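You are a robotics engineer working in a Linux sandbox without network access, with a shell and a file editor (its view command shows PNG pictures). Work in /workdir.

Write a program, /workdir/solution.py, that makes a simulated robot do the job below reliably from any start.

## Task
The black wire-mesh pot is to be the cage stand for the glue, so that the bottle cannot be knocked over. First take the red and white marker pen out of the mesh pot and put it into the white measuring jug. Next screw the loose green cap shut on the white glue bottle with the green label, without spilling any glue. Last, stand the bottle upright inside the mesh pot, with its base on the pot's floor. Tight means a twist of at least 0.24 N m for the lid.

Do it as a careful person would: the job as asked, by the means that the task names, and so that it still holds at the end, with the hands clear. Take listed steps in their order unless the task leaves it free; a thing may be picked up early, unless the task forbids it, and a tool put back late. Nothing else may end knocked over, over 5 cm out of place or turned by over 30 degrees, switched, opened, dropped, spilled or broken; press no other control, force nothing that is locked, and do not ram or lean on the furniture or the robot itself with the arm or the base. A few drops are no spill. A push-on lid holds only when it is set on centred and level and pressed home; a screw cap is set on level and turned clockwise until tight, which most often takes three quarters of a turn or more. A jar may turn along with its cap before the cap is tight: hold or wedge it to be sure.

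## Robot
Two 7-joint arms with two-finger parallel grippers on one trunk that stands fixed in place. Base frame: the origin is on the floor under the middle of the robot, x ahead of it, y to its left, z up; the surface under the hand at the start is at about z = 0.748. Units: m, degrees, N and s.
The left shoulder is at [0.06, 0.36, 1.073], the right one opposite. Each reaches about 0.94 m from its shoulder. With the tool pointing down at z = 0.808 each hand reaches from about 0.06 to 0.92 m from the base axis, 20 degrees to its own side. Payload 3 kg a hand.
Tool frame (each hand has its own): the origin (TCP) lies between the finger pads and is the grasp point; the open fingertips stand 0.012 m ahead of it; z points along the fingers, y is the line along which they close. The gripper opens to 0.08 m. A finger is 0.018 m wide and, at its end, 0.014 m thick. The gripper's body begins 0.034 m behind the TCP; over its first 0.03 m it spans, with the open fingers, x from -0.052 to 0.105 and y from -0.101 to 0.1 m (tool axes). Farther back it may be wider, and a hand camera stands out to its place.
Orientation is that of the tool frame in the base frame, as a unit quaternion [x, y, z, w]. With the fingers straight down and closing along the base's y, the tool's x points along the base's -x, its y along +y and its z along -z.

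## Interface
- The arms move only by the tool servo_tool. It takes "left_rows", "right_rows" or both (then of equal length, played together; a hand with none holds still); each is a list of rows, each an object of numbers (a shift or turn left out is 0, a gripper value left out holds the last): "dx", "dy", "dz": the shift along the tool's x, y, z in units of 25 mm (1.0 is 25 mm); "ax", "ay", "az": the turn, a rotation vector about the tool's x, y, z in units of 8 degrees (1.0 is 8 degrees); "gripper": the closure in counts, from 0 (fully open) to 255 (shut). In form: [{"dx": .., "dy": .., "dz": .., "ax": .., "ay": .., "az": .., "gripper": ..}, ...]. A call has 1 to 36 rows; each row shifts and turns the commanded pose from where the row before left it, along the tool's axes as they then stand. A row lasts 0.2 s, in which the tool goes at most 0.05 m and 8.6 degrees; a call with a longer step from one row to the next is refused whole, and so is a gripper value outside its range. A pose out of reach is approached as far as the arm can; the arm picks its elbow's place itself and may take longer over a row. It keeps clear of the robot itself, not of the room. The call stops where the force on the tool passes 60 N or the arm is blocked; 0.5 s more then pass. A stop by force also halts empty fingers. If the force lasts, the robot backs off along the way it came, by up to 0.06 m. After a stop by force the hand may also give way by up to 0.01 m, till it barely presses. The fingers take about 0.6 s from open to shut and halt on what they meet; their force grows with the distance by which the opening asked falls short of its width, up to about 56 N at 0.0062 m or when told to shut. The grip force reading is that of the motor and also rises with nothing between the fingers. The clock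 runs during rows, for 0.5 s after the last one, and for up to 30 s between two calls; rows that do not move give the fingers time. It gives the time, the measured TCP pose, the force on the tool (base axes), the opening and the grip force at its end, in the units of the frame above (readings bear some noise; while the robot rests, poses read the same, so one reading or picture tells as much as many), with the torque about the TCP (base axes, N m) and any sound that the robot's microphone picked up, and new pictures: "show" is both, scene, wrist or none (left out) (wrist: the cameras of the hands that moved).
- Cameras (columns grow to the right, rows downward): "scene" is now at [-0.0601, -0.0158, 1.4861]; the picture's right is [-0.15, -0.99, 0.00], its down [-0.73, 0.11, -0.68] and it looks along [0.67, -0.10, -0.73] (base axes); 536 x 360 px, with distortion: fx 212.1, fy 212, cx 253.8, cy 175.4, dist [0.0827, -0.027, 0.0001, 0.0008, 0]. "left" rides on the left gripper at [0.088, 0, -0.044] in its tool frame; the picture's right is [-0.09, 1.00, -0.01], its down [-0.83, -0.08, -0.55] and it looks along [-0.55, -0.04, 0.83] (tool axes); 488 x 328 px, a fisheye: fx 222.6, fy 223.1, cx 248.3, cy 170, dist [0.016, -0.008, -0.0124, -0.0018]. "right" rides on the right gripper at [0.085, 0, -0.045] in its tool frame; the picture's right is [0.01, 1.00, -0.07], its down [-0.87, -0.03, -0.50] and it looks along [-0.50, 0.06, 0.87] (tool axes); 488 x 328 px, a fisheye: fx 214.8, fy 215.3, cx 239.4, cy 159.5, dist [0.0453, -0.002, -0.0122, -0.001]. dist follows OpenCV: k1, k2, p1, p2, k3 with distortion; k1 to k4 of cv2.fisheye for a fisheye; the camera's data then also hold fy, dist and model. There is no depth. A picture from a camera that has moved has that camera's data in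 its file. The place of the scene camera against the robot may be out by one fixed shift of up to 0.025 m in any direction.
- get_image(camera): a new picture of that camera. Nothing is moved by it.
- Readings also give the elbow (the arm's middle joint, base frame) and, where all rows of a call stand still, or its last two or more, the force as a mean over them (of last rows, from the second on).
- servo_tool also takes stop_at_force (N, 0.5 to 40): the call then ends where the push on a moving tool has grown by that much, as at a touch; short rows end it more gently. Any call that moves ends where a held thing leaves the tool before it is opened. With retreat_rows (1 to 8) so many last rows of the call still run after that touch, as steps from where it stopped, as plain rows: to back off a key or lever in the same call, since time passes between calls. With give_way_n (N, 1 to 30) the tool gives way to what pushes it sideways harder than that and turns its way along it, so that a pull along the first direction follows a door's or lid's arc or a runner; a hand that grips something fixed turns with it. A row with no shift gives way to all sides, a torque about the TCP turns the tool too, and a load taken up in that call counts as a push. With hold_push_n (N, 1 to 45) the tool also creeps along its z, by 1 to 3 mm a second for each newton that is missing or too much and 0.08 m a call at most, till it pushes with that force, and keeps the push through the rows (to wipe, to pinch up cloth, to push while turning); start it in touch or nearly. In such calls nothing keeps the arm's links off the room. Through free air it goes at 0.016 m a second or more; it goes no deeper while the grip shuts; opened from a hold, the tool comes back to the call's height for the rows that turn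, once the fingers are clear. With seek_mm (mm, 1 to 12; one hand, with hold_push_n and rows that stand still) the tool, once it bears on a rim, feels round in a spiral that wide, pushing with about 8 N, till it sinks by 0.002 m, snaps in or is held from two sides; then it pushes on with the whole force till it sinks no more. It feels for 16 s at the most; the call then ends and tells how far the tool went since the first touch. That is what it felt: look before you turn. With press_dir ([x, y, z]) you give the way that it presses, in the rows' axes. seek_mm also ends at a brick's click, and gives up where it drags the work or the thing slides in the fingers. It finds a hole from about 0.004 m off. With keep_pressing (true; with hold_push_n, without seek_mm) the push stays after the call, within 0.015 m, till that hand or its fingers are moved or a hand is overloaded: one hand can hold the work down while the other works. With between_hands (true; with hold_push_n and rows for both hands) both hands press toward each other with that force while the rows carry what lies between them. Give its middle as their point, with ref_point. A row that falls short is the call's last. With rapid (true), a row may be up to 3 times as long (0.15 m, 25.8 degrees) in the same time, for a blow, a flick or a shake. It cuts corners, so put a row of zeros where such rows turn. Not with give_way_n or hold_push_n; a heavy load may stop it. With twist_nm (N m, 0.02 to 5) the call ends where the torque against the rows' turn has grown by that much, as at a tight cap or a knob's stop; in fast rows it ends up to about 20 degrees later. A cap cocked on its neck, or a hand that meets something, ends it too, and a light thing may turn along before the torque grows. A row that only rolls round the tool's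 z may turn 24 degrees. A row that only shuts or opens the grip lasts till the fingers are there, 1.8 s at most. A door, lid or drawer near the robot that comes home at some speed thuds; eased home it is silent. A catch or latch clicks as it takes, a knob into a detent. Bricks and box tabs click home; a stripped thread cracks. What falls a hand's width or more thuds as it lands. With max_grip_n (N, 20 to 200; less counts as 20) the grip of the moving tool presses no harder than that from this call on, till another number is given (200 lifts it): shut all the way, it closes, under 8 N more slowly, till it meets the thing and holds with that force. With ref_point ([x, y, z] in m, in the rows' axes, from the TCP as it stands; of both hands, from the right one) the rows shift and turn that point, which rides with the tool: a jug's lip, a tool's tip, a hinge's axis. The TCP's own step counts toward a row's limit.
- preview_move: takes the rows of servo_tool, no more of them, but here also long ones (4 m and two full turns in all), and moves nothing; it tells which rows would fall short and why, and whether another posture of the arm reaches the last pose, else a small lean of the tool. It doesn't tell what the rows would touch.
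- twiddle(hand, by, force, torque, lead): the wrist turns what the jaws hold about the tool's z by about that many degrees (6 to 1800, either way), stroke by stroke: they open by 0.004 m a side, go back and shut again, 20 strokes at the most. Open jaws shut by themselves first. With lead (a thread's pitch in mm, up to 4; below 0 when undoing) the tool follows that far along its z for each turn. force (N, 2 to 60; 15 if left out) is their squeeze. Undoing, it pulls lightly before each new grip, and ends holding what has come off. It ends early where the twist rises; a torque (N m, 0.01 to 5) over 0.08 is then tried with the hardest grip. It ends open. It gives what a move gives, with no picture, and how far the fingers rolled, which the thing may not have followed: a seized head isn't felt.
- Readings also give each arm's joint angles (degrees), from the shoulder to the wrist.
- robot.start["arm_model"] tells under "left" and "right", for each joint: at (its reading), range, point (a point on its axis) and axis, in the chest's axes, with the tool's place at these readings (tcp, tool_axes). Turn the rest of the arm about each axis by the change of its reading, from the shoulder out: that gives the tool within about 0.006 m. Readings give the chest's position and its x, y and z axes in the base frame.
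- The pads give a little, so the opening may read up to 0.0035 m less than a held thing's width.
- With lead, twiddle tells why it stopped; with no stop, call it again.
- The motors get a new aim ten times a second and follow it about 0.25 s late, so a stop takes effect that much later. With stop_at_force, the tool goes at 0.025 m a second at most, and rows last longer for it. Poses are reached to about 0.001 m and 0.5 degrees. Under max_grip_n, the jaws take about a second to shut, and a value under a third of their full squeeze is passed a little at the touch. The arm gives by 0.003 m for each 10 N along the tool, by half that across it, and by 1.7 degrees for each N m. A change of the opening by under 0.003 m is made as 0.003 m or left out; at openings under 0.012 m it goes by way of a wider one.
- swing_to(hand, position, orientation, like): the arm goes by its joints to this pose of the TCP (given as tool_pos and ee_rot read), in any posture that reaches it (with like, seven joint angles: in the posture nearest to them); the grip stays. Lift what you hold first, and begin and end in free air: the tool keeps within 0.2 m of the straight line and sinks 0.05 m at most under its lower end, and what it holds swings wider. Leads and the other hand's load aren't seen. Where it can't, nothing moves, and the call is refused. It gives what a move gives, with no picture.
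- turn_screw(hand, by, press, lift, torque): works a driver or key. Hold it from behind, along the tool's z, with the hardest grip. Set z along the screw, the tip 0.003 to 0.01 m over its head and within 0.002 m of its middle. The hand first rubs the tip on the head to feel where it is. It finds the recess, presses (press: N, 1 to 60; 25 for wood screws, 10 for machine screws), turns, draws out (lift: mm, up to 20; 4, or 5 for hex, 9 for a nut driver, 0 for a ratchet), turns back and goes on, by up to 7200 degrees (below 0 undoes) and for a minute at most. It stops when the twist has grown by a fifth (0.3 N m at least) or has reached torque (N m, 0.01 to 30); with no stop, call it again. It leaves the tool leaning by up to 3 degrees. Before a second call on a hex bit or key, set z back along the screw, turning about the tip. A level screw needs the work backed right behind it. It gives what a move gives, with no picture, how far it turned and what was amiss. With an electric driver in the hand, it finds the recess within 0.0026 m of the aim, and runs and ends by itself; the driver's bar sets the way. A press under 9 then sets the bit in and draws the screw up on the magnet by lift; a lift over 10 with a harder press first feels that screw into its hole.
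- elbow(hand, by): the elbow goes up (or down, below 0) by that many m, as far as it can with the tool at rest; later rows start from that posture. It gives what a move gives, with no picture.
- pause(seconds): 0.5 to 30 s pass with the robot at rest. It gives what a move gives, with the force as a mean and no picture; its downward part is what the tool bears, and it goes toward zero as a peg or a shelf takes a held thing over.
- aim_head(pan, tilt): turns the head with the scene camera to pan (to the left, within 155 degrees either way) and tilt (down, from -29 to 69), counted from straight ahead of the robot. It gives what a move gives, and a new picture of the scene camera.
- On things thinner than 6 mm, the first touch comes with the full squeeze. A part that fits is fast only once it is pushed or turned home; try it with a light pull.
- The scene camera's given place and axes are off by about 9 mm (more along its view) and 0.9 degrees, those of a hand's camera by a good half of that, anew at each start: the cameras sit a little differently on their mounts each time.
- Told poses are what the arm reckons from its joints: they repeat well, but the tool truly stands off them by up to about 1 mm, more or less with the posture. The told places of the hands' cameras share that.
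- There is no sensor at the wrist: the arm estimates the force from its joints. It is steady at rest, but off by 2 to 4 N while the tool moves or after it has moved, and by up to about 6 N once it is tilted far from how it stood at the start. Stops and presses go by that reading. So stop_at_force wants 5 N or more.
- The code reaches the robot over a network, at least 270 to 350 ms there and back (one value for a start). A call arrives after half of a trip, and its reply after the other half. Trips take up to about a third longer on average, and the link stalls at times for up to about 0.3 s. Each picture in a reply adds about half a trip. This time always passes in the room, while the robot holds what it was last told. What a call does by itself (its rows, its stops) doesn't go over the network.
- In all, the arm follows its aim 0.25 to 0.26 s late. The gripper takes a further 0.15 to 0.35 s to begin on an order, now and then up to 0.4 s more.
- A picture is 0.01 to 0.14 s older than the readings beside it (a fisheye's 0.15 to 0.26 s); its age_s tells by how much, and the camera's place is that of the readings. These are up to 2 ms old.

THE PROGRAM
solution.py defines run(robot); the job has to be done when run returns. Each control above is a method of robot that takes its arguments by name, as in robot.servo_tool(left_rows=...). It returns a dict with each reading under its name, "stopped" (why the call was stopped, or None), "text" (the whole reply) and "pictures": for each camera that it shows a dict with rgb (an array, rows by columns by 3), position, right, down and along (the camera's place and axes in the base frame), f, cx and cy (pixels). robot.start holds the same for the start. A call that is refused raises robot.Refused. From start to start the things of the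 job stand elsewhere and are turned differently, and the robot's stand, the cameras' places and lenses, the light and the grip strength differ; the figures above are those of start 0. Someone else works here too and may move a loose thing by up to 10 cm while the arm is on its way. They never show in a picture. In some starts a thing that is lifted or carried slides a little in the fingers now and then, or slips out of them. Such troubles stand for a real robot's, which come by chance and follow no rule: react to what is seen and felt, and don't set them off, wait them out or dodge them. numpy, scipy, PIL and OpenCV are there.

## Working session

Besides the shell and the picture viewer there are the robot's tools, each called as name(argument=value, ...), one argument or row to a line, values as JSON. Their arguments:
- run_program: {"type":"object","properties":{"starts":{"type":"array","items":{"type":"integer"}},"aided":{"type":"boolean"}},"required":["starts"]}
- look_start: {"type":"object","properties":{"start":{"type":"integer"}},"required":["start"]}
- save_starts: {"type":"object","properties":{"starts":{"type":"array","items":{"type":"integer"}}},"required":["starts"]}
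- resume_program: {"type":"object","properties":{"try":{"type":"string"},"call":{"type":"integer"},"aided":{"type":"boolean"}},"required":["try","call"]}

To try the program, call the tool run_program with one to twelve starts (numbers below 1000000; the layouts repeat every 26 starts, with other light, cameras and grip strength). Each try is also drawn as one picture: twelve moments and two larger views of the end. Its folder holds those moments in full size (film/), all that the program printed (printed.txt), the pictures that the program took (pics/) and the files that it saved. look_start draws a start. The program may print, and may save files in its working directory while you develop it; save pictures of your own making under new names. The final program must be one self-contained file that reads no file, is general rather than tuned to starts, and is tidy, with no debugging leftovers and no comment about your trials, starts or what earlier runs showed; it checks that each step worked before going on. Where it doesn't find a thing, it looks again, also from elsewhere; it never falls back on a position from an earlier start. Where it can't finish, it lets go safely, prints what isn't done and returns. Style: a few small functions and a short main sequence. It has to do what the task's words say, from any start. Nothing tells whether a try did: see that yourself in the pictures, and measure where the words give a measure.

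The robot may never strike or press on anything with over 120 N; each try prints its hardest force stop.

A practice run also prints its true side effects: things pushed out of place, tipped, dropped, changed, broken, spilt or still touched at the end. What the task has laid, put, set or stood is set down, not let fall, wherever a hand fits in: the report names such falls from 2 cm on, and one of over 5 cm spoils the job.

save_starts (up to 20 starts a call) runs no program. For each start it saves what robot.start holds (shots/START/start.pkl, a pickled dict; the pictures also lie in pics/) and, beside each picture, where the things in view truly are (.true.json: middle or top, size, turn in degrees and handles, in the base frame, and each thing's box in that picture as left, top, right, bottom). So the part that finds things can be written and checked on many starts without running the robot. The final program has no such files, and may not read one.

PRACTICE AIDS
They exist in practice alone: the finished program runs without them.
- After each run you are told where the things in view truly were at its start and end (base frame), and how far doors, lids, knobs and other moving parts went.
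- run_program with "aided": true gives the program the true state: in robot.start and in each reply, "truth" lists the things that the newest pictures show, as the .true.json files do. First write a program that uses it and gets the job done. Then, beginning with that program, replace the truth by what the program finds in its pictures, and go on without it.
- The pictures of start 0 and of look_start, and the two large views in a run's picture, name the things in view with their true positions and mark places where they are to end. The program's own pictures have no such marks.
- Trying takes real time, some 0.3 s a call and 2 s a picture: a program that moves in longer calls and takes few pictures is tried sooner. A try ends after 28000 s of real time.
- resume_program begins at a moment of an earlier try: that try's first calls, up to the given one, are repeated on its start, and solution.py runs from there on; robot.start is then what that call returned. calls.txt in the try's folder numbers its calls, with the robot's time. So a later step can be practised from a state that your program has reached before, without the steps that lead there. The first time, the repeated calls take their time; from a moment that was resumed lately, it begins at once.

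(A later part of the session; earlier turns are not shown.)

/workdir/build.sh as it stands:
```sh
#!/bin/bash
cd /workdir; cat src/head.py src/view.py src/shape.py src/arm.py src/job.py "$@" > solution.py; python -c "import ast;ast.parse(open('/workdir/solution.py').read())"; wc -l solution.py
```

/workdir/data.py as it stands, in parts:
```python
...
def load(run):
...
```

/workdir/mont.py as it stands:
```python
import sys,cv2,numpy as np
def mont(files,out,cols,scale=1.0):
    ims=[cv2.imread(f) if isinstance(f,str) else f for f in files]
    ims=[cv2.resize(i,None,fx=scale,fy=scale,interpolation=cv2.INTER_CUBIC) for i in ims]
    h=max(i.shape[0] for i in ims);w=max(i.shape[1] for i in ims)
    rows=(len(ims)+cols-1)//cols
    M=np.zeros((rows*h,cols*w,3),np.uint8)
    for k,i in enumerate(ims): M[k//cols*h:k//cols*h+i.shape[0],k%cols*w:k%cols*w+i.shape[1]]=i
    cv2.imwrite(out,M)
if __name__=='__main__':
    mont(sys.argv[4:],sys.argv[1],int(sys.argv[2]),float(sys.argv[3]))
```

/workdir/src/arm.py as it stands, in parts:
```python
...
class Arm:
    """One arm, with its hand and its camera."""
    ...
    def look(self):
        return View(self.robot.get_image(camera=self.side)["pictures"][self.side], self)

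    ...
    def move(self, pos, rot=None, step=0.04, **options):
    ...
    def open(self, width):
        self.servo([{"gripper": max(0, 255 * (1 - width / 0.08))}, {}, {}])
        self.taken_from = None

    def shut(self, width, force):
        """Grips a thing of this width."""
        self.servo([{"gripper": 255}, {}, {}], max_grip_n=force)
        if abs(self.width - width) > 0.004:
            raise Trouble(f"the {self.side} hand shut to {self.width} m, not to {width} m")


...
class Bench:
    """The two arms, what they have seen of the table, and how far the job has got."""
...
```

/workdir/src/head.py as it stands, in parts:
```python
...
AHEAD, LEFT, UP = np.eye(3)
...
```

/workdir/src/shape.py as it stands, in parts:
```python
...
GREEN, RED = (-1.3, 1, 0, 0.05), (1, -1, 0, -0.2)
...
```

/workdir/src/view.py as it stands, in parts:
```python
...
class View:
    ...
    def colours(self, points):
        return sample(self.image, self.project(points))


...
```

```bash
cd /workdir && cut -c1-300 runs/014_start17/trace.txt | grep -v survey | grep -n -E "make_safe/touch" -A6 | head -60
```

```text
144:260 562.4 make_safe/touch l {'stop_at_force': 5} [0.6968, 0.1983, 0.8599] w 0.0266 26.5 F [-0.9, 0.1, 1.7] Mz 0.15 0.29 q [136, -82, -97, 97, -83, 82, -128]  
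145-260    T {'cap': ([0.696, 0.198, 0.852], -80.0, 0)}
146:261 565.3 make_safe/touch l {'stop_at_force': 5} [0.6968, 0.1978, 0.826] w 0.0221 0.1 F [-0.6, -0.1, 0.5] Mz 0.15 0.3 q [137, -84, -100, 96, -85, 80, -127] stopped in row 12 (left hand): the held thing left the tool; the commanded pose  
147-261    T {'cap': ([0.659, 0.17, 0.761], -81.0, 4)}
148-262 567.1 make_safe/let_go/open l  [0.6967, 0.1978, 0.826] w 0.047 0.0 F [-0.7, -0.1, 0.6] Mz 0.15 0.29 q [137, -84, -100, 96, -85, 80, -127]  
149-262    T {'cap': ([0.656, 0.169, 0.76], -81.0, 0)}
150-263 569.3 make_safe/let_go/move l  [0.697, 0.1977, 0.8962] w 0.047 0.1 F [-1.2, 0.7, -0.7] Mz 0.15 0.3 q [136, -79, -95, 97, -80, 84, -128]  
151-264 571.5 make_safe/let_go/park/move l  [0.6962, 0.1977, 1.0727] w 0.047 0.1 F [-1.4, -0.3, -0.1] Mz -0.03 0.31 q [138, -69, -82, 88, -69, 98, -131]  
152-265 574.3 make_safe/let_go/park/travel/move l  [0.4997, 0.4298, 1.0728] w 0.047 0.0 F [-0.9, 0.2, -0.4] Mz 0.12 0.44 q [84, -78, -64, 131, -64, 101, -110]  
--
198:329 721.1 make_safe/touch l {'stop_at_force': 5} [0.6559, 0.1684, 0.8601] w 0.0264 28.3 F [-1.0, -0.2, 0.0] Mz 0.09 0.22 q [135, -81, -96, 104, -83, 82, -125]  
199-329    T {'cap': ([0.655, 0.169, 0.849], -81.0, 0)}
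200:330 726.4 make_safe/touch l {'stop_at_force': 5} [0.6568, 0.1687, 0.8004] w 0.0264 28.5 F [-1.9, 1.6, 1.0] Mz 0.18 0.37 q [136, -84, -102, 103, -87, 77, -125] stopped in row 22 (left hand): the force on the tool changed by as much as was a 
201-330    T {'cap': ([0.656, 0.169, 0.789], -81.0, 0), 'bottle': ([0.73, -0.036, 0.821], 66.0, 0)}
202-331 728.2 make_safe/let_go/open l  [0.6566, 0.1683, 0.8004] w 0.0514 0.1 F [-1.5, 2.8, 0.7] Mz 0.16 0.46 q [136, -84, -102, 103, -87, 77, -125]  
203-331    T {'cap': ([0.651, 0.173, 0.76], -82.0, 0), 'bottle': ([0.73, -0.036, 0.821], 67.0, 0)}
204-332 730.4 make_safe/let_go/move l  [0.656, 0.1682, 0.8706] w 0.0514 0.1 F [-1.2, 0.5, -1.1] Mz 0.14 0.34 q [135, -79, -96, 104, -81, 81, -125]  
205-332    T {'bottle': ([0.73, -0.035, 0.821], 66.0, 0)}
206-333 732.8 make_safe/let_go/park/move l  [0.6557, 0.1674, 1.0731] w 0.0514 0.0 F [-0.9, -0.7, -0.6] Mz 0.13 0.38 q [136, -69, -80, 96, -68, 97, -128]  
--
250:396 878.5 make_safe/touch l {'stop_at_force': 5} [0.6512, 0.1723, 0.8605] w 0.0265 27.0 F [-1.8, -0.2, 1.6] Mz 0.05 0.44 q [134, -81, -96, 106, -83, 82, -124]  
251-396    T {'cap': ([0.651, 0.172, 0.849], -81.0, 0)}
252:397 885.3 make_safe/touch l {'stop_at_force': 5} [0.6511, 0.172, 0.777] w 0.0265 27.0 F [-1.3, 0.8, -1.0] Mz 0.11 0.38 q [136, -83, -106, 104, -86, 73, -124] stopped in row 30 (left hand): the force on the tool changed by as much as was a 
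253-397    T {'cap': ([0.651, 0.172, 0.766], -81.0, 0)}
254-398 887.1 make_safe/let_go/open l  [0.6511, 0.1721, 0.7769] w 0.0515 0.0 F [-1.2, 0.3, -0.8] Mz 0.11 0.34 q [136, -83, -106, 104, -86, 73, -124]  
255-398    T {'cap': ([0.651, 0.17, 0.76], -80.0, 0)}
256-399 889.4 make_safe/let_go/move l  [0.6507, 0.1724, 0.8465] w 0.0515 0.1 F [-1.8, 0.3, -1.6] Mz 0.12 0.34 q [134, -78, -100, 106, -81, 77, -124]  
257-400 891.8 make_safe/let_go/park/move l  [0.6501, 0.1719, 1.0727] w 0.0515 0.0 F [-1.7, -0.5, -0.9] Mz -0.17 0.39 q [134, -66, -82, 97, -64, 94, -128]  
258-401 894.6 make_safe/let_go/park/travel/move l  [0.5007, 0.4305, 1.0731] w 0.0515 0.1 F [-2.0, -1.3, -0.5] Mz 0.11 0.49 q [82, -75, -65, 131, -62, 98, -111]  
--
323:512 1137.3 make_safe/touch l {'stop_at_force': 5} [0.6063, 0.1596, 0.8607] w 0.0266 26.1 F [-1.5, -0.3, -0.4] Mz 0.05 0.42 q [131, -81, -95, 114, -84, 82, -121]  
324-512    T {'cap': ([0.606, 0.16, 0.853], -85.0, 3)}
325:513 1142.0 make_safe/touch l {'stop_at_force': 5} [0.6068, 0.1598, 0.8097] w 0.0266 26.2 F [-2.4, 0.8, -0.5] Mz -0.07 0.37 q [132, -83, -101, 114, -88, 77, -121] stopped in row 19 (left hand): the force on the tool changed by as much as was a 
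326-513    T {'cap': ([0.607, 0.16, 0.802], -85.0, 2)}
327-514 1143.8 make_safe/let_go/open l  [0.6064, 0.1599, 0.81] w 0.0517 0.0 F [-2.3, 0.7, -0.3] Mz -0.03 0.45 q [132, -83, -101, 114, -88, 77, -121]  thud, thud
328-514    T {'bottle': ([0.73, -0.037, 0.821], 66.0, 1)}
329-515 1146.0 make_safe/let_go/move l  [0.6066, 0.1595, 0.8802] w 0.0517 0.1 F [-2.9, -0.8, -0.7] Mz 0.24 0.44 q [130, -79, -94, 114, -82, 82, -121]  
330-515    T {'bottle': ([0.73, -0.037, 0.821], 66.0, 0)}
331-516 1148.2 make_safe/let_go/park/move l  [0.6065, 0.1594, 1.0721] w 0.0517 0.0 F [-2.1, 0.4, -0.6] Mz 0.34 0.42 q [131, -69, -77, 106, -66, 97, -125]  
```

```bash
cd /workdir && cat > t14.py <<'E'
from data import *
L=load('runs/014_start13')
ims=[]
for e in L:
    if e['cam']=='left' and 300<e['n']<368:
        print(e['n'],e['tag']); ims.append(e['pic']['rgb'][...,::-1])
mont(ims,'v/a.png',3,1.0)
E
python t14.py
```

```text
303 cap_onto_bottle/pick/look
305 cap_onto_bottle/pick/look
355 survey/look
357 survey/look
359 survey/look
362 survey/look
364 survey/look
```

View /workdir/v/a.png

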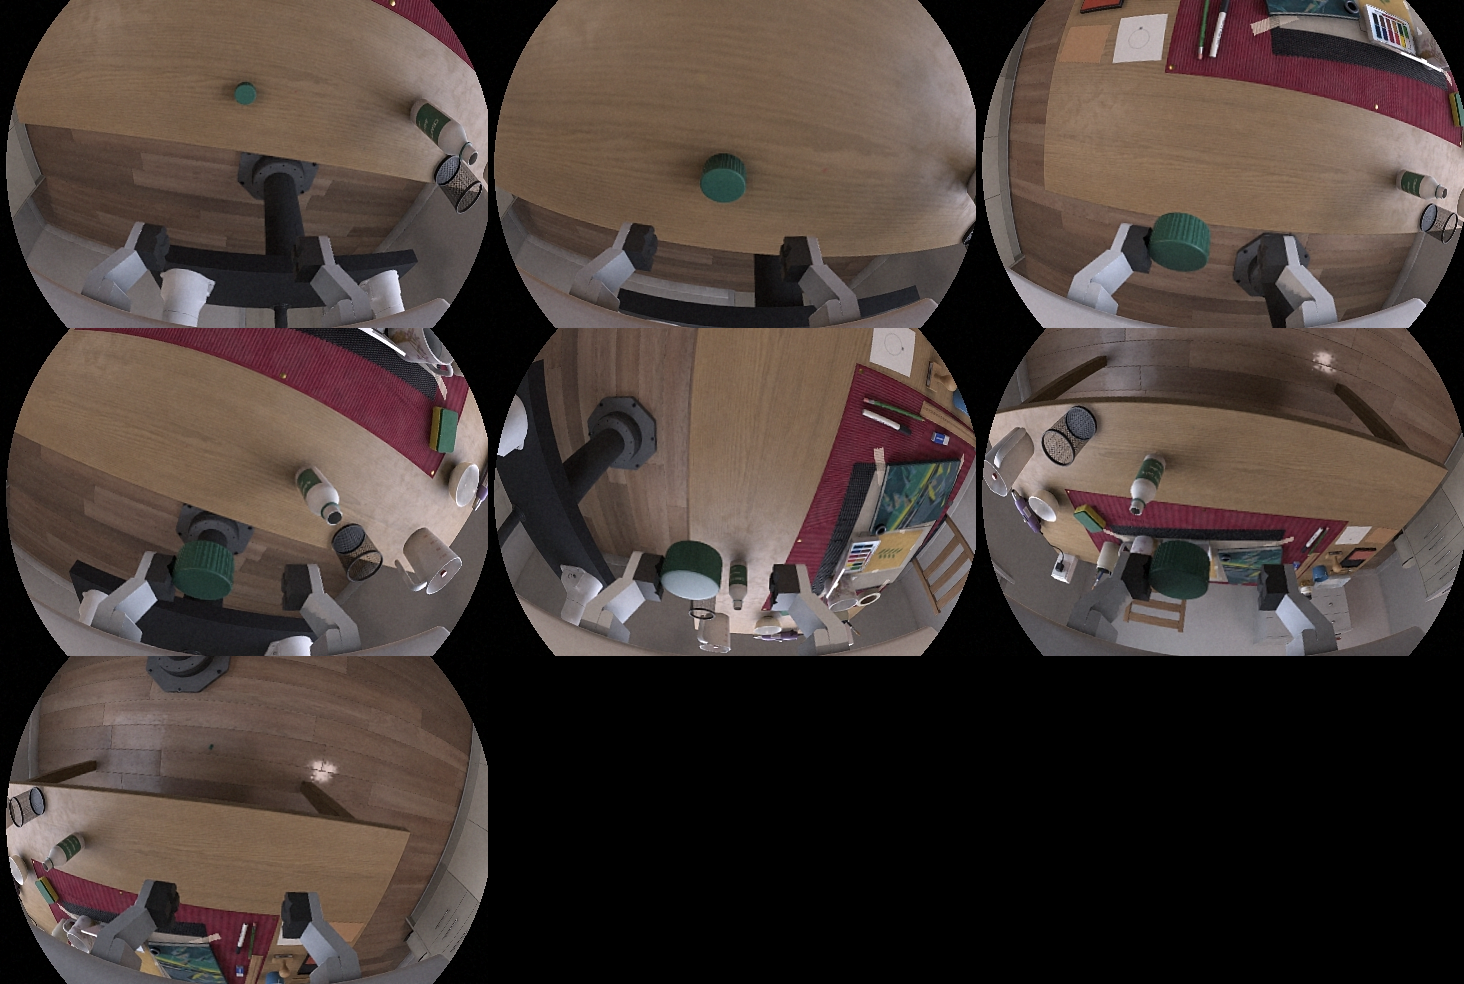

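```bash
cd /workdir && cat > t15.py <<'E'
import json,glob
for s in range(26):
    T={}
    for f in glob.glob(f'shots/{s}/pics/*.true.json'):
        d=json.load(open(f)); d=d if isinstance(d,list) else d.get('things') or d.get('truth')
        for t in d: T[t['name']]=t
    print(s,*[f"{n[:4]} {[round(x,2) for x in (T[n].get('centre') or T[n]['top'])[:2]]}" for n in ('lid','glue bottle','pen pot','measuring jug') if n in T])
E
python t15.py
cat > src/x.py <<'E'

def job(robot):
    b=Bench(NS(start={**START,**robot.start})) if 0 else None
    a=Arm.__new__(Arm);a.robot=robot;a.side='left';a.reply=robot.start;a.sign=1;a.mount=np.zeros(6)
    p=np.array([0.6775, 0.2146, 0.7748])
    def green():
        v=a.look()
        pts=a.pos+a.rot.apply([[0,s*(a.width/2-0.012),0.006] for s in (-1,1)])
        print(a.pos,(v.colours(pts[None])[...,:3]@GREEN[:3]).round(2),v.colours(pts[None])[...,3],robot.T['lid']['centre'])
    green()
    a.move(p+0.025*UP,step=0.01);green()
    for i in range(6):
        a.move(p,step=0.005);a.shut(0.027,20 if i<3 else 30);a.open(0.052);a.move(p+0.025*UP,step=0.01);green()
E
./build.sh src/rec.py src/x.py
```

```text
0 lid [0.66, 0.23] glue [0.65, 0.17] meas [0.57, -0.44]
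1 lid [0.7, 0.25] glue [0.67, -0.1] pen  [0.81, 0.01] meas [0.66, -0.37]
2 lid [0.7, 0.25] glue [0.65, -0.06] pen  [0.72, 0.06] meas [0.71, -0.37]
3 glue [0.59, -0.01] pen  [0.6, -0.19] meas [0.64, -0.42]
4 lid [0.62, 0.27] glue [0.56, 0.23] pen  [0.68, 0.06] meas [0.67, -0.23]
5 lid [0.67, 0.2] glue [0.6, 0.2] pen  [0.7, -0.03] meas [0.63, -0.41]
6 glue [0.75, 0.18] pen  [0.73, -0.16] meas [0.73, -0.36]
7 lid [0.67, 0.29] glue [0.66, 0.07] pen  [0.68, -0.1] meas [0.72, -0.42]
8 lid [0.7, 0.3] glue [0.68, 0.06] pen  [0.84, -0.06] meas [0.76, -0.43]
9 lid [0.68, 0.19] glue [0.75, -0.02] pen  [0.65, -0.17] meas [0.66, -0.46]
10 glue [0.75, 0.23] pen  [0.81, 0.03] meas [0.8, -0.38]
11 glue [0.65, -0.03] pen  [0.81, -0.17] meas [0.73, -0.39]
12 lid [0.71, 0.3] glue [0.8, 0.09] pen  [0.75, -0.07] meas [0.8, -0.34]
13 lid [0.7, 0.23] glue [0.73, -0.13] pen  [0.6, -0.23] meas [0.63, -0.46]
14 glue [0.63, 0.15] pen  [0.77, -0.05] meas [0.73, -0.39]
15 lid [0.63, 0.31] glue [0.73, 0.29] pen  [0.77, 0.09] meas [0.71, -0.08]
16 lid [0.65, 0.27] glue [0.64, 0.07] pen  [0.77, -0.27] meas [0.61, -0.42]
17 lid [0.7, 0.2] glue [0.76, -0.05] pen  [0.73, -0.18] meas [0.66, -0.65]
18 glue [0.66, 0.07] pen  [0.66, -0.29] meas [0.63, -0.54]
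19 lid [0.7, 0.27] glue [0.65, 0.04] pen  [0.87, -0.14] meas [0.81, -0.33]
20 glue [0.8, 0.0] pen  [0.73, -0.13] meas [0.69, -0.27]
21 lid [0.74, 0.27] glue [0.72, 0.1] pen  [0.67, -0.1] meas [0.7, -0.33]
22 glue [0.61, -0.2] pen  [0.66, -0.35] meas [0.64, -0.49]
23 glue [0.78, -0.15] pen  [0.58, -0.27] meas [0.64, -0.58]
24 lid [0.66, 0.23] glue [0.68, 0.06] pen  [0.76, -0.09] meas [0.65, -0.4]
25 lid [0.65, 0.28] glue [0.72, 0.09] pen  [0.8, -0.36] meas [0.71, -0.52]
822 solution.py
```

resume_program(
  try="014_start13",
  call=328,
  aided=true,
)

```text
start 13: the program ran to its end; ended at 768 s after 33 calls; force stops 0; side effects: glue bottle is still touched; picture: runs/015_start13/film.png
truly, at the start (base frame, m): marker pen middle [0.605, -0.244, 0.83], turned -127.0 degrees; measuring jug middle [0.627, -0.462, 0.831], turned 126.0 degrees; glue bottle middle [0.728, -0.13, 0.827], turned -146.0 degrees; pen pot top [0.596, -0.229, 0.762], turned 127.0 degrees; pen pot middle [0.596, -0.229, 0.807], turned 127.0 degrees; lid middle [0.703, 0.227, 0.766], turned -82.0 degrees
truly, at the end (base frame, m): glue bottle middle [0.698, -0.07, 0.827], turned -141.0 degrees; lid middle [0.677, 0.215, 0.766], turned -51.0 degrees; pen pot middle [0.596, -0.229, 0.807], turned 127.0 degrees; paint box lid middle [0.963, -0.022, 0.819], turned to 122.0 degrees (shut 0.0, open 122.0); felt pen middle [0.95, 0.366, 0.766], turned -96.0 degrees; pencil middle [0.972, 0.394, 0.763], turned -1.0 degrees; sponge middle [0.917, -0.327, 0.776]; flowered water mug middle [1.023, -0.171, 0.811], turned -112.0 degrees; watercolour paint box middle [1.039, -0.017, 0.773], turned -86.0 degrees; felt pen cap middle [1.0, 0.361, 0.766], turned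 -96.0 degrees; small dipper cup middle [1.047, 0.107, 0.786], turned -94.0 degrees; bauble card middle [0.935, 0.517, 0.759], turned -90.0 degrees; rinsing bowl middle [0.847, -0.474, 0.788], turned -132.0 degrees
truly, parts that move: paint box lid turns from 0 (shut) to 122 (open) degrees: 122 at the start, 122 to 122 on the way, 122 at the end; art book cover turns from 0 (shut) to 180 (open) degrees: -0 at the start, -0 to -0 on the way, -0 at the end
[0.6768 0.2149 0.8449] [[0.51 0.13]] [[1. 1.]] [0.676, 0.227, 0.837]
[0.6782 0.2144 0.7994] [[ 0.56 -0.25]] [[1. 1.]] [0.678, 0.227, 0.792]
[0.6774 0.214  0.7997] [[ 0.55 -0.24]] [[1. 1.]] [0.677, 0.226, 0.792]
[0.6769 0.2147 0.7998] [[-0.24 -0.27]] [[1. 1.]] [0.677, 0.216, 0.766]
[0.6778 0.2145 0.7997] [[ 0.58 -0.26]] [[1. 1.]] [0.677, 0.227, 0.791]
[0.6778 0.2146 0.8003] [[-0.25 -0.23]] [[1. 1.]] [0.677, 0.215, 0.766]
[0.6772 0.2145 0.7995] [[-0.23 -0.26]] [[1. 1.]] [0.677, 0.215, 0.766]
[0.6779 0.2148 0.7993] [[-0.25 -0.24]] [[1. 1.]] [0.677, 0.215, 0.766]
```

```bash
cd /workdir && cat > t15.py <<'E'
import json,glob,collections
S=collections.defaultdict(set)
for s in range(40):
    for f in glob.glob(f'shots/{s}/pics/*.true.json'):
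        d=json.load(open(f)); d=d if isinstance(d,list) else d.get('things') or d.get('truth')
        for t in d:
            if 'size' in t: S[t['name']].add(tuple(t['size']))
for n,v in S.items(): print(n,len(v),sorted(v)[0],sorted(v)[-1])
E
python t15.py; grep -n "def tighten" -A32 src_old/*.py | cut -d- -f3- | head -90; grep -h -E "screw|tighten" runs/013_start9/trace.txt | cut -c1-250 | head -60
```

```text
marker pen 1 (0.135, 0.02, 0.018) (0.135, 0.02, 0.018)
measuring jug 1 (0.173, 0.12, 0.145) (0.173, 0.12, 0.145)
glue bottle 1 (0.048, 0.048, 0.138) (0.048, 0.048, 0.138)
lid 1 (0.028, 0.028, 0.016) (0.028, 0.028, 0.016)
pen pot 2 (0.055, 0.055) (0.08, 0.08, 0.098)
```

```bash
cd /workdir && grep -n -E "hold_push|twist" runs/013_start9/trace.txt | cut -c1-330 | head -24; awk '/hold_bottle/{f=1} f' runs/013_start9/trace.txt | cut -c1-220 | sed -n 8,80p
```

```text
157:98 186.7 attempt/cap/servo left {'hold_push_n': 5, 'twist_nm': 0.35} [0.7261, -0.0196, 0.8915] w 0.0269 26.0 F [-0.3, 1.5, 5.8] Mz -0.08 -0.59 q [13, 56, 27, 64, -25, 65, -184] []
167:103 200.6 attempt/cap/servo left {'hold_push_n': 5, 'twist_nm': 0.35} [0.7263, -0.0196, 0.8914] w 0.0269 25.8 F [-2.6, 2.3, 4.9] Mz -0.15 -0.47 q [12, 56, 28, 65, -25, 65, -183] []
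177:108 214.3 attempt/cap/servo left {'hold_push_n': 5, 'twist_nm': 0.35} [0.7265, -0.0199, 0.8906] w 0.0269 25.2 F [-1.7, 2.5, 5.5] Mz -0.12 -0.55 q [13, 56, 28, 64, -26, 66, -183] []
187:113 231.6 attempt/cap/servo left {'hold_push_n': 5, 'twist_nm': 0.35} [0.726, -0.019, 0.8894] w 0.0267 25.6 F [-1.1, 1.5, 4.7] Mz 0.0 -0.37 q [12, 56, 29, 64, -26, 66, -183] []
197:118 243.6 attempt/cap/servo left {'hold_push_n': 5, 'twist_nm': 0.35} [0.7276, -0.0201, 0.8887] w 0.0269 25.4 F [0.7, 0.7, 0.1] Mz -0.08 -0.64 q [17, 55, 21, 64, -19, 65, -134] ['stopped in row 7 (left hand): the torque grew by the amount asked; the commanded pose is now the measured one']
```

```bash
cd /workdir && sed -n 135,240p runs/013_start9/trace.txt | cut -c1-200
```

```text
83 attempt/cap/move/line/servo    T [('mark', [0.666, -0.453, 0.82], 32.0, 90), ('meas', [0.656, -0.463, 0.821], -141.0, 0), ('glue', [0.726, -0.019, 0.818], 99.0, 0), ('lid', [0.756, 0.199, 0.942], -
84 attempt/cap/look    T [('mark', [0.666, -0.453, 0.82], 32.0, 90), ('meas', [0.656, -0.463, 0.821], -141.0, 0), ('glue', [0.726, -0.019, 0.818], 99.0, 0), ('lid', [0.756, 0.199, 0.942], -121.0, 0), 
85 164.9 attempt/cap/move/line/servo right {'stop_at_force': 8} [0.6569, -0.0098, 0.813] w 0.0798 0.1 F [1.8, 1.8, -0.1] Mz -0.09 -0.35 q [48, 49, -7, 107, -124, 68, -18] []
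85 attempt/cap/move/line/servo    T [('mark', [0.666, -0.453, 0.82], 32.0, 90), ('meas', [0.656, -0.463, 0.821], -141.0, 0), ('glue', [0.726, -0.019, 0.818], 99.0, 0), ('lid', [0.756, 0.199, 0.942], -
86 attempt/cap/look    T [('mark', [0.666, -0.453, 0.82], 32.0, 90), ('meas', [0.656, -0.463, 0.821], -141.0, 0), ('glue', [0.726, -0.019, 0.818], 99.0, 0), ('lid', [0.756, 0.199, 0.942], -121.0, 0), 
87 169.5 attempt/cap/move/line/servo right {'stop_at_force': 8} [0.7231, -0.0186, 0.8095] w 0.0798 0.1 F [0.7, 1.1, -1.3] Mz -0.09 -0.39 q [43, 54, -8, 95, -126, 62, -20] []
87 attempt/cap/move/line/servo    T [('mark', [0.666, -0.453, 0.82], 32.0, 90), ('meas', [0.656, -0.463, 0.821], -141.0, 0), ('glue', [0.726, -0.019, 0.818], 99.0, 0), ('lid', [0.756, 0.199, 0.942], -
88 171.9 attempt/cap/shut/servo right {'max_grip_n': 40} [0.723, -0.0186, 0.8096] w 0.0437 43.3 F [0.6, 0.9, -1.2] Mz -0.09 -0.4 q [43, 54, -8, 95, -126, 62, -20] []
88 attempt/cap/shut/servo    T [('mark', [0.666, -0.453, 0.82], 32.0, 90), ('meas', [0.656, -0.463, 0.821], -141.0, 0), ('glue', [0.726, -0.019, 0.818], 99.0, 0), ('lid', [0.756, 0.199, 0.942], -121.0
89 attempt/cap/look    T [('mark', [0.666, -0.453, 0.82], 32.0, 90), ('meas', [0.656, -0.463, 0.821], -141.0, 0), ('glue', [0.726, -0.019, 0.818], 99.0, 0), ('lid', [0.756, 0.199, 0.942], -121.0, 0), 
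90 175.5 attempt/cap/hover/move/line/servo left {} [0.7254, -0.0195, 0.9694] w 0.0269 26.2 F [-0.1, 1.1, -0.3] Mz -0.05 -0.52 q [16, 50, 23, 62, -18, 72, -151] []
90 attempt/cap/hover/move/line/servo    T [('mark', [0.666, -0.453, 0.82], 32.0, 90), ('meas', [0.656, -0.463, 0.821], -141.0, 0), ('glue', [0.726, -0.019, 0.818], 99.0, 0), ('lid', [0.725, -0.02, 0.9
91 attempt/cap/hover/look    T [('mark', [0.666, -0.453, 0.82], 32.0, 90), ('meas', [0.656, -0.463, 0.821], -141.0, 0), ('glue', [0.726, -0.019, 0.818], 99.0, 0), ('lid', [0.725, -0.02, 0.963], -152.0
92 177.7 attempt/cap/hover/move/line/servo left {} [0.7265, -0.0185, 0.9272] w 0.0269 26.0 F [0.5, 0.3, 0.1] Mz -0.06 -0.54 q [16, 52, 22, 64, -19, 68, -150] []
92 attempt/cap/hover/move/line/servo    T [('mark', [0.666, -0.453, 0.82], 32.0, 90), ('meas', [0.656, -0.463, 0.821], -141.0, 0), ('glue', [0.726, -0.019, 0.818], 99.0, 0), ('lid', [0.726, -0.018, 0.
93 attempt/cap/hover/look    T [('mark', [0.666, -0.453, 0.82], 32.0, 90), ('meas', [0.656, -0.463, 0.821], -141.0, 0), ('glue', [0.726, -0.019, 0.818], 99.0, 0), ('lid', [0.726, -0.018, 0.921], -151.
94 180.3 attempt/cap/move/line/servo left {} [0.725, -0.019, 0.9091] w 0.0269 25.7 F [0.3, 1.0, -0.2] Mz 0.0 -0.52 q [16, 53, 22, 65, -19, 66, -150] []
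94 attempt/cap/move/line/servo    T [('mark', [0.666, -0.453, 0.82], 32.0, 90), ('meas', [0.656, -0.463, 0.821], -141.0, 0), ('glue', [0.726, -0.019, 0.818], 99.0, 0), ('lid', [0.725, -0.019, 0.902], 
95 attempt/cap/look    T [('mark', [0.666, -0.453, 0.82], 32.0, 90), ('meas', [0.656, -0.463, 0.821], -141.0, 0), ('glue', [0.726, -0.019, 0.818], 99.0, 0), ('lid', [0.725, -0.019, 0.902], -151.0, 0),
96 183.5 attempt/cap/touch/line/servo left {'stop_at_force': 5.0} [0.7261, -0.0194, 0.8919] w 0.0269 25.7 F [-0.3, 0.6, -0.1] Mz -0.01 -0.57 q [16, 54, 22, 65, -19, 64, -150] ['stopped in row 9 (left 
96 attempt/cap/touch/line/servo    T [('mark', [0.666, -0.453, 0.82], 32.0, 90), ('meas', [0.656, -0.463, 0.821], -141.0, 0), ('glue', [0.726, -0.019, 0.818], 99.0, 0), ('lid', [0.726, -0.019, 0.885],
97 attempt/cap/look    T [('mark', [0.666, -0.453, 0.82], 32.0, 90), ('meas', [0.656, -0.463, 0.821], -141.0, 0), ('glue', [0.726, -0.019, 0.818], 99.0, 0), ('lid', [0.726, -0.019, 0.885], -151.0, 0),
98 186.7 attempt/cap/servo left {'hold_push_n': 5, 'twist_nm': 0.35} [0.7261, -0.0196, 0.8915] w 0.0269 26.0 F [-0.3, 1.5, 5.8] Mz -0.08 -0.59 q [13, 56, 27, 64, -25, 65, -184] []
98 attempt/cap/servo    T [('mark', [0.666, -0.453, 0.82], 32.0, 90), ('meas', [0.656, -0.463, 0.821], -141.0, 0), ('glue', [0.726, -0.019, 0.818], 99.0, 0), ('lid', [0.726, -0.019, 0.885], 173.0, 0),
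99 188.8 attempt/cap/open/servo left {} [0.7259, -0.0195, 0.8914] w 0.0361 0.1 F [0.9, 0.5, 0.7] Mz -0.1 -0.58 q [13, 56, 27, 64, -25, 65, -184] []
99 attempt/cap/open/servo    T [('mark', [0.666, -0.453, 0.82], 32.0, 90), ('meas', [0.656, -0.463, 0.821], -141.0, 0), ('glue', [0.726, -0.019, 0.818], 99.0, 0), ('lid', [0.726, -0.019, 0.885], 173.0
100 191.9 attempt/cap/move/line/servo left {} [0.7262, -0.0196, 0.8877] w 0.0361 0.1 F [0.5, 0.3, -1.2] Mz -0.05 -0.56 q [19, 54, 16, 65, -15, 63, -116] []
100 attempt/cap/move/line/servo    T [('mark', [0.666, -0.453, 0.82], 32.0, 90), ('meas', [0.656, -0.463, 0.821], -141.0, 0), ('glue', [0.726, -0.019, 0.818], 99.0, 0), ('lid', [0.726, -0.019, 0.885],
101 193.3 attempt/cap/move/line/servo left {} [0.7262, -0.0198, 0.8922] w 0.0361 0.1 F [-0.4, 0.3, -0.3] Mz -0.13 -0.55 q [20, 53, 16, 65, -15, 63, -116] []
101 attempt/cap/move/line/servo    T [('mark', [0.666, -0.453, 0.82], 32.0, 90), ('meas', [0.656, -0.463, 0.821], -141.0, 0), ('glue', [0.726, -0.019, 0.818], 99.0, 0), ('lid', [0.726, -0.019, 0.885],
102 195.8 attempt/cap/shut/servo left {'max_grip_n': 30} [0.7262, -0.0194, 0.8921] w 0.0269 24.9 F [0.2, 0.7, -0.2] Mz -0.15 -0.5 q [20, 53, 16, 66, -15, 63, -116] []
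102 attempt/cap/shut/servo    T [('mark', [0.666, -0.453, 0.82], 32.0, 90), ('meas', [0.656, -0.463, 0.821], -141.0, 0), ('glue', [0.726, -0.019, 0.818], 99.0, 0), ('lid', [0.726, -0.019, 0.885], 172.
103 200.6 attempt/cap/servo left {'hold_push_n': 5, 'twist_nm': 0.35} [0.7263, -0.0196, 0.8914] w 0.0269 25.8 F [-2.6, 2.3, 4.9] Mz -0.15 -0.47 q [12, 56, 28, 65, -25, 65, -183] []
103 attempt/cap/servo    T [('mark', [0.666, -0.453, 0.82], 32.0, 90), ('meas', [0.656, -0.463, 0.821], -141.0, 0), ('glue', [0.726, -0.019, 0.818], 99.0, 0), ('lid', [0.726, -0.02, 0.884], 101.0, 0),
104 202.9 attempt/cap/open/servo left {} [0.7262, -0.0193, 0.8914] w 0.0361 0.0 F [-0.7, 0.8, -0.4] Mz -0.14 -0.47 q [12, 56, 28, 65, -25, 65, -183] []
104 attempt/cap/open/servo    T [('mark', [0.666, -0.453, 0.82], 32.0, 90), ('meas', [0.656, -0.463, 0.821], -141.0, 0), ('glue', [0.726, -0.019, 0.818], 99.0, 0), ('lid', [0.726, -0.019, 0.884], 101.
105 205.9 attempt/cap/move/line/servo left {} [0.7258, -0.0191, 0.8866] w 0.0361 0.2 F [0.6, -0.6, -0.6] Mz -0.16 -0.46 q [19, 54, 17, 65, -15, 63, -116] []
105 attempt/cap/move/line/servo    T [('mark', [0.666, -0.453, 0.82], 32.0, 90), ('meas', [0.656, -0.463, 0.821], -141.0, 0), ('glue', [0.726, -0.019, 0.818], 99.0, 0), ('lid', [0.726, -0.019, 0.884],
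106 207.4 attempt/cap/move/line/servo left {} [0.7263, -0.0201, 0.891] w 0.0361 0.0 F [-0.3, 0.6, -0.5] Mz -0.05 -0.46 q [19, 54, 17, 64, -15, 64, -116] []
106 attempt/cap/move/line/servo    T [('mark', [0.666, -0.453, 0.82], 32.0, 90), ('meas', [0.656, -0.463, 0.821], -141.0, 0), ('glue', [0.726, -0.019, 0.818], 99.0, 0), ('lid', [0.726, -0.019, 0.884],
107 209.8 attempt/cap/shut/servo left {'max_grip_n': 30} [0.7263, -0.0195, 0.8914] w 0.0269 25.9 F [0.0, 1.4, 0.3] Mz -0.01 -0.55 q [19, 54, 17, 65, -15, 64, -116] []
107 attempt/cap/shut/servo    T [('mark', [0.666, -0.453, 0.82], 32.0, 90), ('meas', [0.656, -0.463, 0.821], -141.0, 0), ('glue', [0.726, -0.019, 0.818], 99.0, 0), ('lid', [0.726, -0.02, 0.884], 100.0
108 214.3 attempt/cap/servo left {'hold_push_n': 5, 'twist_nm': 0.35} [0.7265, -0.0199, 0.8906] w 0.0269 25.2 F [-1.7, 2.5, 5.5] Mz -0.12 -0.55 q [13, 56, 28, 64, -26, 66, -183] []
108 attempt/cap/servo    T [('mark', [0.666, -0.453, 0.82], 32.0, 90), ('meas', [0.656, -0.463, 0.821], -141.0, 0), ('glue', [0.726, -0.019, 0.818], 99.0, 0), ('lid', [0.726, -0.02, 0.883], 28.0, 0), 
109 217.1 attempt/cap/open/servo left {} [0.7264, -0.0197, 0.8906] w 0.0359 0.2 F [0.2, 0.2, 0.8] Mz -0.11 -0.63 q [12, 56, 28, 64, -26, 66, -183] []
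109 attempt/cap/open/servo    T [('mark', [0.666, -0.453, 0.82], 32.0, 90), ('meas', [0.656, -0.463, 0.821], -141.0, 0), ('glue', [0.726, -0.019, 0.818], 99.0, 0), ('lid', [0.726, -0.019, 0.883], 28.0
110 220.2 attempt/cap/move/line/servo left {} [0.7265, -0.0196, 0.8864] w 0.0359 0.0 F [0.2, 0.1, 0.6] Mz -0.16 -0.63 q [19, 54, 18, 65, -16, 63, -116] []
110 attempt/cap/move/line/servo    T [('mark', [0.666, -0.453, 0.82], 32.0, 90), ('meas', [0.656, -0.463, 0.821], -141.0, 0), ('glue', [0.726, -0.019, 0.818], 99.0, 0), ('lid', [0.726, -0.019, 0.883],
111 221.6 attempt/cap/move/line/servo left {} [0.7258, -0.0195, 0.8902] w 0.0359 0.1 F [-0.1, 0.1, -1.0] Mz -0.08 -0.65 q [19, 53, 18, 66, -16, 63, -115] []
111 attempt/cap/move/line/servo    T [('mark', [0.666, -0.453, 0.82], 32.0, 90), ('meas', [0.656, -0.463, 0.821], -141.0, 0), ('glue', [0.726, -0.019, 0.818], 99.0, 0), ('lid', [0.726, -0.019, 0.883],
112 224.2 attempt/cap/shut/servo left {'max_grip_n': 30} [0.7258, -0.0195, 0.8903] w 0.0267 25.6 F [-0.9, 0.8, -0.9] Mz -0.24 -0.61 q [18, 53, 18, 66, -16, 63, -115] []
112 attempt/cap/shut/servo    T [('mark', [0.666, -0.453, 0.82], 32.0, 90), ('meas', [0.656, -0.463, 0.821], -141.0, 0), ('glue', [0.726, -0.019, 0.818], 99.0, 0), ('lid', [0.726, -0.019, 0.883], 28.0
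113 231.6 attempt/cap/servo left {'hold_push_n': 5, 'twist_nm': 0.35} [0.726, -0.019, 0.8894] w 0.0267 25.6 F [-1.1, 1.5, 4.7] Mz 0.0 -0.37 q [12, 56, 29, 64, -26, 66, -183] []
113 attempt/cap/servo    T [('mark', [0.666, -0.453, 0.82], 32.0, 90), ('meas', [0.656, -0.463, 0.821], -141.0, 0), ('glue', [0.726, -0.019, 0.818], 99.0, 0), ('lid', [0.726, -0.019, 0.883], -44.0, 0)
114 233.9 attempt/cap/open/servo left {} [0.7255, -0.0188, 0.8894] w 0.0368 0.1 F [0.9, 0.0, 0.6] Mz -0.05 -0.38 q [12, 56, 29, 65, -26, 65, -183] []
114 attempt/cap/open/servo    T [('mark', [0.666, -0.453, 0.82], 32.0, 90), ('meas', [0.656, -0.463, 0.821], -141.0, 0), ('glue', [0.726, -0.019, 0.818], 99.0, 0), ('lid', [0.726, -0.019, 0.883], -44.
115 236.9 attempt/cap/move/line/servo left {} [0.7262, -0.0198, 0.887] w 0.0368 0.0 F [0.6, 0.0, -0.1] Mz -0.08 -0.39 q [19, 54, 18, 66, -17, 63, -115] []
115 attempt/cap/move/line/servo    T [('mark', [0.666, -0.453, 0.82], 32.0, 90), ('meas', [0.656, -0.463, 0.821], -141.0, 0), ('glue', [0.726, -0.019, 0.818], 99.0, 0), ('lid', [0.726, -0.019, 0.883],
116 238.4 attempt/cap/move/line/servo left {} [0.7263, -0.0197, 0.8889] w 0.0368 0.0 F [-0.7, 0.8, 0.1] Mz -0.16 -0.37 q [18, 54, 18, 65, -16, 64, -116] []
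116 attempt/cap/move/line/servo    T [('mark', [0.666, -0.453, 0.82], 32.0, 90), ('meas', [0.656, -0.463, 0.821], -141.0, 0), ('glue', [0.726, -0.019, 0.818], 99.0, 0), ('lid', [0.726, -0.019, 0.883],
117 241.5 attempt/cap/shut/servo left {'max_grip_n': 30} [0.7262, -0.0192, 0.8889] w 0.0269 25.0 F [0.1, 1.1, -1.1] Mz 0.08 -0.45 q [18, 54, 18, 65, -16, 64, -116] []
117 attempt/cap/shut/servo    T [('mark', [0.666, -0.453, 0.82], 32.0, 90), ('meas', [0.656, -0.463, 0.821], -141.0, 0), ('glue', [0.726, -0.019, 0.818], 99.0, 0), ('lid', [0.726, -0.019, 0.883], -44.
118 243.6 attempt/cap/servo left {'hold_push_n': 5, 'twist_nm': 0.35} [0.7276, -0.0201, 0.8887] w 0.0269 25.4 F [0.7, 0.7, 0.1] Mz -0.08 -0.64 q [17, 55, 21, 64, -19, 65, -134] ['stopped in row 7 (lef
118 attempt/cap/servo    T [('mark', [0.666, -0.453, 0.82], 32.0, 90), ('meas', [0.656, -0.463, 0.821], -141.0, 0), ('glue', [0.726, -0.02, 0.818], 97.0, 0), ('lid', [0.727, -0.02, 0.882], -60.0, 0), 
119 246.2 attempt/cap/open/servo left {} [0.7274, -0.0202, 0.8875] w 0.0359 0.1 F [0.7, 0.7, 0.5] Mz -0.13 -0.61 q [17, 55, 21, 64, -19, 65, -134] []
119 attempt/cap/open/servo    T [('mark', [0.666, -0.453, 0.82], 32.0, 90), ('meas', [0.656, -0.463, 0.821], -141.0, 0), ('glue', [0.726, -0.02, 0.818], 97.0, 0), ('lid', [0.727, -0.02, 0.882], -60.0,
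120 247.7 attempt/cap/move/line/servo left {} [0.7257, -0.0188, 0.8892] w 0.0359 0.0 F [0.3, -0.4, -1.0] Mz -0.12 -0.61 q [16, 54, 22, 65, -20, 64, -140] []
120 attempt/cap/move/line/servo    T [('mark', [0.666, -0.453, 0.82], 32.0, 90), ('meas', [0.656, -0.463, 0.821], -141.0, 0), ('glue', [0.727, -0.02, 0.818], 97.0, 0), ('lid', [0.727, -0.02, 0.882], -
121 249.6 attempt/cap/shut/servo left {'max_grip_n': 45} [0.7257, -0.0193, 0.8893] w 0.0269 42.6 F [0.4, -2.2, -0.9] Mz -0.16 -0.35 q [16, 54, 22, 65, -20, 64, -140] []
121 attempt/cap/shut/servo    T [('mark', [0.666, -0.453, 0.82], 32.0, 90), ('meas', [0.656, -0.463, 0.821], -141.0, 0), ('glue', [0.726, -0.019, 0.818], 97.0, 0), ('lid', [0.727, -0.019, 0.882], -60.
122 251.1 attempt/cap/servo left {} [0.7255, -0.0197, 0.8889] w 0.0269 42.7 F [0.3, -1.7, 0.2] Mz -0.12 -0.38 q [16, 54, 22, 65, -20, 64, -141] []
122 attempt/cap/servo    T [('mark', [0.666, -0.453, 0.82], 32.0, 90), ('meas', [0.656, -0.463, 0.821], -141.0, 0), ('glue', [0.726, -0.02, 0.818], 97.0, 0), ('lid', [0.727, -0.02, 0.882], -61.0, 0), 
123 252.5 attempt/cap/servo left {} [0.7255, -0.0194, 0.8889] w 0.0269 43.1 F [-0.3, -1.8, -0.2] Mz -0.05 -0.39 q [16, 54, 23, 65, -20, 64, -142] []
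123 attempt/cap/servo    T [('mark', [0.666, -0.453, 0.82], 32.0, 90), ('meas', [0.656, -0.463, 0.821], -141.0, 0), ('glue', [0.726, -0.02, 0.818], 97.0, 0), ('lid', [0.727, -0.019, 0.882], -62.0, 0),
124 253.9 attempt/cap/servo left {} [0.7255, -0.0197, 0.8889] w 0.0269 42.7 F [-0.2, -1.8, -0.6] Mz 0.04 -0.71 q [16, 54, 23, 65, -21, 64, -142] []
124 attempt/cap/servo    T [('mark', [0.666, -0.453, 0.82], 32.0, 90), ('meas', [0.656, -0.463, 0.821], -141.0, 0), ('glue', [0.726, -0.02, 0.818], 97.0, 0), ('lid', [0.727, -0.02, 0.882], -63.0, 0), 
125 255.4 attempt/cap/servo left {} [0.7255, -0.0197, 0.8889] w 0.0269 42.7 F [0.2, -0.9, -0.6] Mz 0.39 -0.94 q [15, 54, 23, 65, -21, 64, -143] []
125 attempt/cap/servo    T [('mark', [0.666, -0.453, 0.82], 32.0, 90), ('meas', [0.656, -0.463, 0.821], -141.0, 0), ('glue', [0.726, -0.02, 0.818], 97.0, 0), ('lid', [0.727, -0.02, 0.882], -64.0, 0), 
126 257.3 attempt/cap/open/servo left {} [0.7259, -0.0186, 0.8892] w 0.0449 0.0 F [0.4, 0.2, 0.3] Mz -0.03 -0.52 q [15, 54, 23, 66, -21, 64, -144] []
126 attempt/cap/open/servo    T [('mark', [0.666, -0.453, 0.82], 32.0, 90), ('meas', [0.656, -0.463, 0.821], -141.0, 0), ('glue', [0.727, -0.02, 0.818], 97.0, 0), ('lid', [0.727, -0.02, 0.882], -62.0,
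127 attempt/cap/look    T [('mark', [0.666, -0.453, 0.82], 32.0, 90), ('meas', [0.656, -0.463, 0.821], -141.0, 0), ('glue', [0.727, -0.02, 0.818], 97.0, 0), ('lid', [0.727, -0.02, 0.882], -62.0, 0), (
128 260.0 attempt/cap/move/line/servo left {} [0.7265, -0.0196, 0.9486] w 0.0449 0.1 F [-0.8, 0.2, -0.1] Mz -0.01 -0.52 q [15, 51, 24, 63, -20, 70, -144] []
128 attempt/cap/move/line/servo    T [('mark', [0.666, -0.453, 0.82], 32.0, 90), ('meas', [0.656, -0.463, 0.821], -141.0, 0), ('glue', [0.726, -0.02, 0.818], 97.0, 0), ('lid', [0.727, -0.02, 0.882], -
129 attempt/cap/look    T [('mark', [0.666, -0.453, 0.82], 32.0, 90), ('meas', [0.656, -0.463, 0.821], -141.0, 0), ('glue', [0.726, -0.02, 0.818], 97.0, 0), ('lid', [0.727, -0.02, 0.882], -62.0, 0), (
130 262.1 attempt/cap/park/move/line/servo left {} [0.7264, -0.0194, 0.9991] w 0.0449 0.0 F [1.0, 0.6, -0.6] Mz -0.14 -0.52 q [16, 49, 25, 59, -19, 76, -145] []
130 attempt/cap/park/move/line/servo    T [('mark', [0.666, -0.453, 0.82], 32.0, 90), ('meas', [0.656, -0.463, 0.821], -141.0, 0), ('glue', [0.727, -0.02, 0.818], 97.0, 0), ('lid', [0.727, -0.02, 0.88
131 266.0 attempt/cap/park/move/line/servo left {} [0.4988, 0.4312, 1.0813] w 0.0449 0.1 F [0.4, -0.8, 0.1] Mz 0.02 -0.51 q [-20, -18, 10, 137, 4, 62, -192] []
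131 attempt/cap/park/move/line/servo    T [('mark', [0.666, -0.453, 0.82], 32.0, 90), ('meas', [0.656, -0.463, 0.821], -141.0, 0), ('glue', [0.726, -0.02, 0.818], 97.0, 0), ('lid', [0.727, -0.02, 0.88
132 267.5 attempt/cap/park/move/line/servo left {} [0.5002, 0.4319, 1.0792] w 0.0449 0.1 F [0.1, -0.2, 0.0] Mz -0.03 -0.49 q [-20, -18, 10, 136, 4, 61, -192] []
132 attempt/cap/park/move/line/servo    T [('mark', [0.666, -0.453, 0.82], 32.0, 90), ('meas', [0.656, -0.463, 0.821], -141.0, 0), ('glue', [0.727, -0.02, 0.818], 97.0, 0), ('lid', [0.727, -0.02, 0.88
133 269.4 attempt/cap/open/servo right {} [0.724, -0.0196, 0.8095] w 0.0798 0.1 F [0.3, 0.0, -2.2] Mz -0.03 -0.47 q [43, 55, -8, 95, -125, 62, -20] []
133 attempt/cap/open/servo    T [('mark', [0.666, -0.453, 0.82], 32.0, 90), ('meas', [0.656, -0.463, 0.821], -141.0, 0), ('glue', [0.726, -0.02, 0.818], 97.0, 0), ('lid', [0.726, -0.02, 0.882], -62.0,
134 271.9 attempt/cap/move/line/servo right {} [0.6469, -0.0085, 0.8132] w 0.0798 0.0 F [2.1, 1.7, -2.5] Mz -0.08 -0.55 q [49, 48, -6, 108, -122, 69, -18] []
134 attempt/cap/move/line/servo    T [('mark', [0.666, -0.453, 0.82], 32.0, 90), ('meas', [0.656, -0.463, 0.821], -141.0, 0), ('glue', [0.726, -0.02, 0.818], 97.0, 0), ('lid', [0.726, -0.02, 0.882], -
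135 attempt/cap/look    T [('mark', [0.666, -0.453, 0.82], 32.0, 90), ('meas', [0.656, -0.463, 0.821], -141.0, 0), ('glue', [0.726, -0.02, 0.818], 97.0, 0), ('lid', [0.726, -0.02, 0.882], -62.0, 0), (
136 274.8 attempt/cap/move/line/servo right {} [0.6472, -0.0083, 1.0526] w 0.0798 0.1 F [2.0, 2.0, -0.7] Mz -0.07 -0.59 q [48, 18, -8, 118, -118, 59, -37] []
136 attempt/cap/move/line/servo    T [('mark', [0.666, -0.453, 0.82], 32.0, 90), ('meas', [0.656, -0.463, 0.821], -141.0, 0), ('glue', [0.726, -0.02, 0.818], 97.0, 0), ('lid', [0.726, -0.02, 0.882], -
137 279.2 attempt/cap/swing right {} [0.5003, -0.3004, 1.0991] w 0.0798 0.0 F [0.8, 0.0, -3.4] Mz -0.06 -0.1 q [20, -20, -12, 135, -4, 64, -179] []
137 attempt/cap/swing    T [('mark', [0.666, -0.453, 0.82], 32.0, 90), ('meas', [0.656, -0.463, 0.821], -141.0, 0), ('glue', [0.726, -0.02, 0.818], 97.0, 0), ('pen ', [0.648, -0.175, 0.798], -54.0, 0)
138 280.6 attempt/carry/open/servo right {} [0.5004, -0.3003, 1.099] w 0.0798 0.0 F [0.9, 0.1, -3.4] Mz -0.06 -0.09 q [20, -20, -12, 135, -4, 64, -179] []
138 attempt/carry/open/servo    T [('mark', [0.666, -0.453, 0.82], 32.0, 90), ('meas', [0.656, -0.463, 0.821], -141.0, 0), ('glue', [0.726, -0.02, 0.818], 97.0, 0), ('pen ', [0.648, -0.175, 0.798], -5
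139 285.1 attempt/carry/hover/move/line/servo right {} [0.7268, -0.02, 0.9888] w 0.0798 0.1 F [-0.4, -1.3, -2.4] Mz -0.04 -0.06 q [28, 42, -1, 68, 1, 70, -190] []
139 attempt/carry/hover/move/line/servo    T [('mark', [0.666, -0.453, 0.82], 32.0, 90), ('meas', [0.656, -0.463, 0.821], -141.0, 0), ('glue', [0.726, -0.02, 0.818], 97.0, 0), ('lid', [0.726, -0.02, 0
140 attempt/carry/hover/look    T [('mark', [0.666, -0.453, 0.82], 32.0, 90), ('meas', [0.656, -0.463, 0.821], -141.0, 0), ('glue', [0.726, -0.02, 0.818], 97.0, 0), ('lid', [0.726, -0.02, 0.882], -62.
141 287.5 attempt/carry/hover/move/line/servo right {} [0.7256, -0.0206, 0.9294] w 0.0798 0.1 F [-0.1, -0.9, -0.8] Mz 0.02 -0.12 q [28, 44, -2, 73, 2, 62, -190] []
141 attempt/carry/hover/move/line/servo    T [('mark', [0.666, -0.453, 0.82], 32.0, 90), ('meas', [0.656, -0.463, 0.821], -141.0, 0), ('glue', [0.726, -0.02, 0.818], 97.0, 0), ('lid', [0.726, -0.02, 0
```

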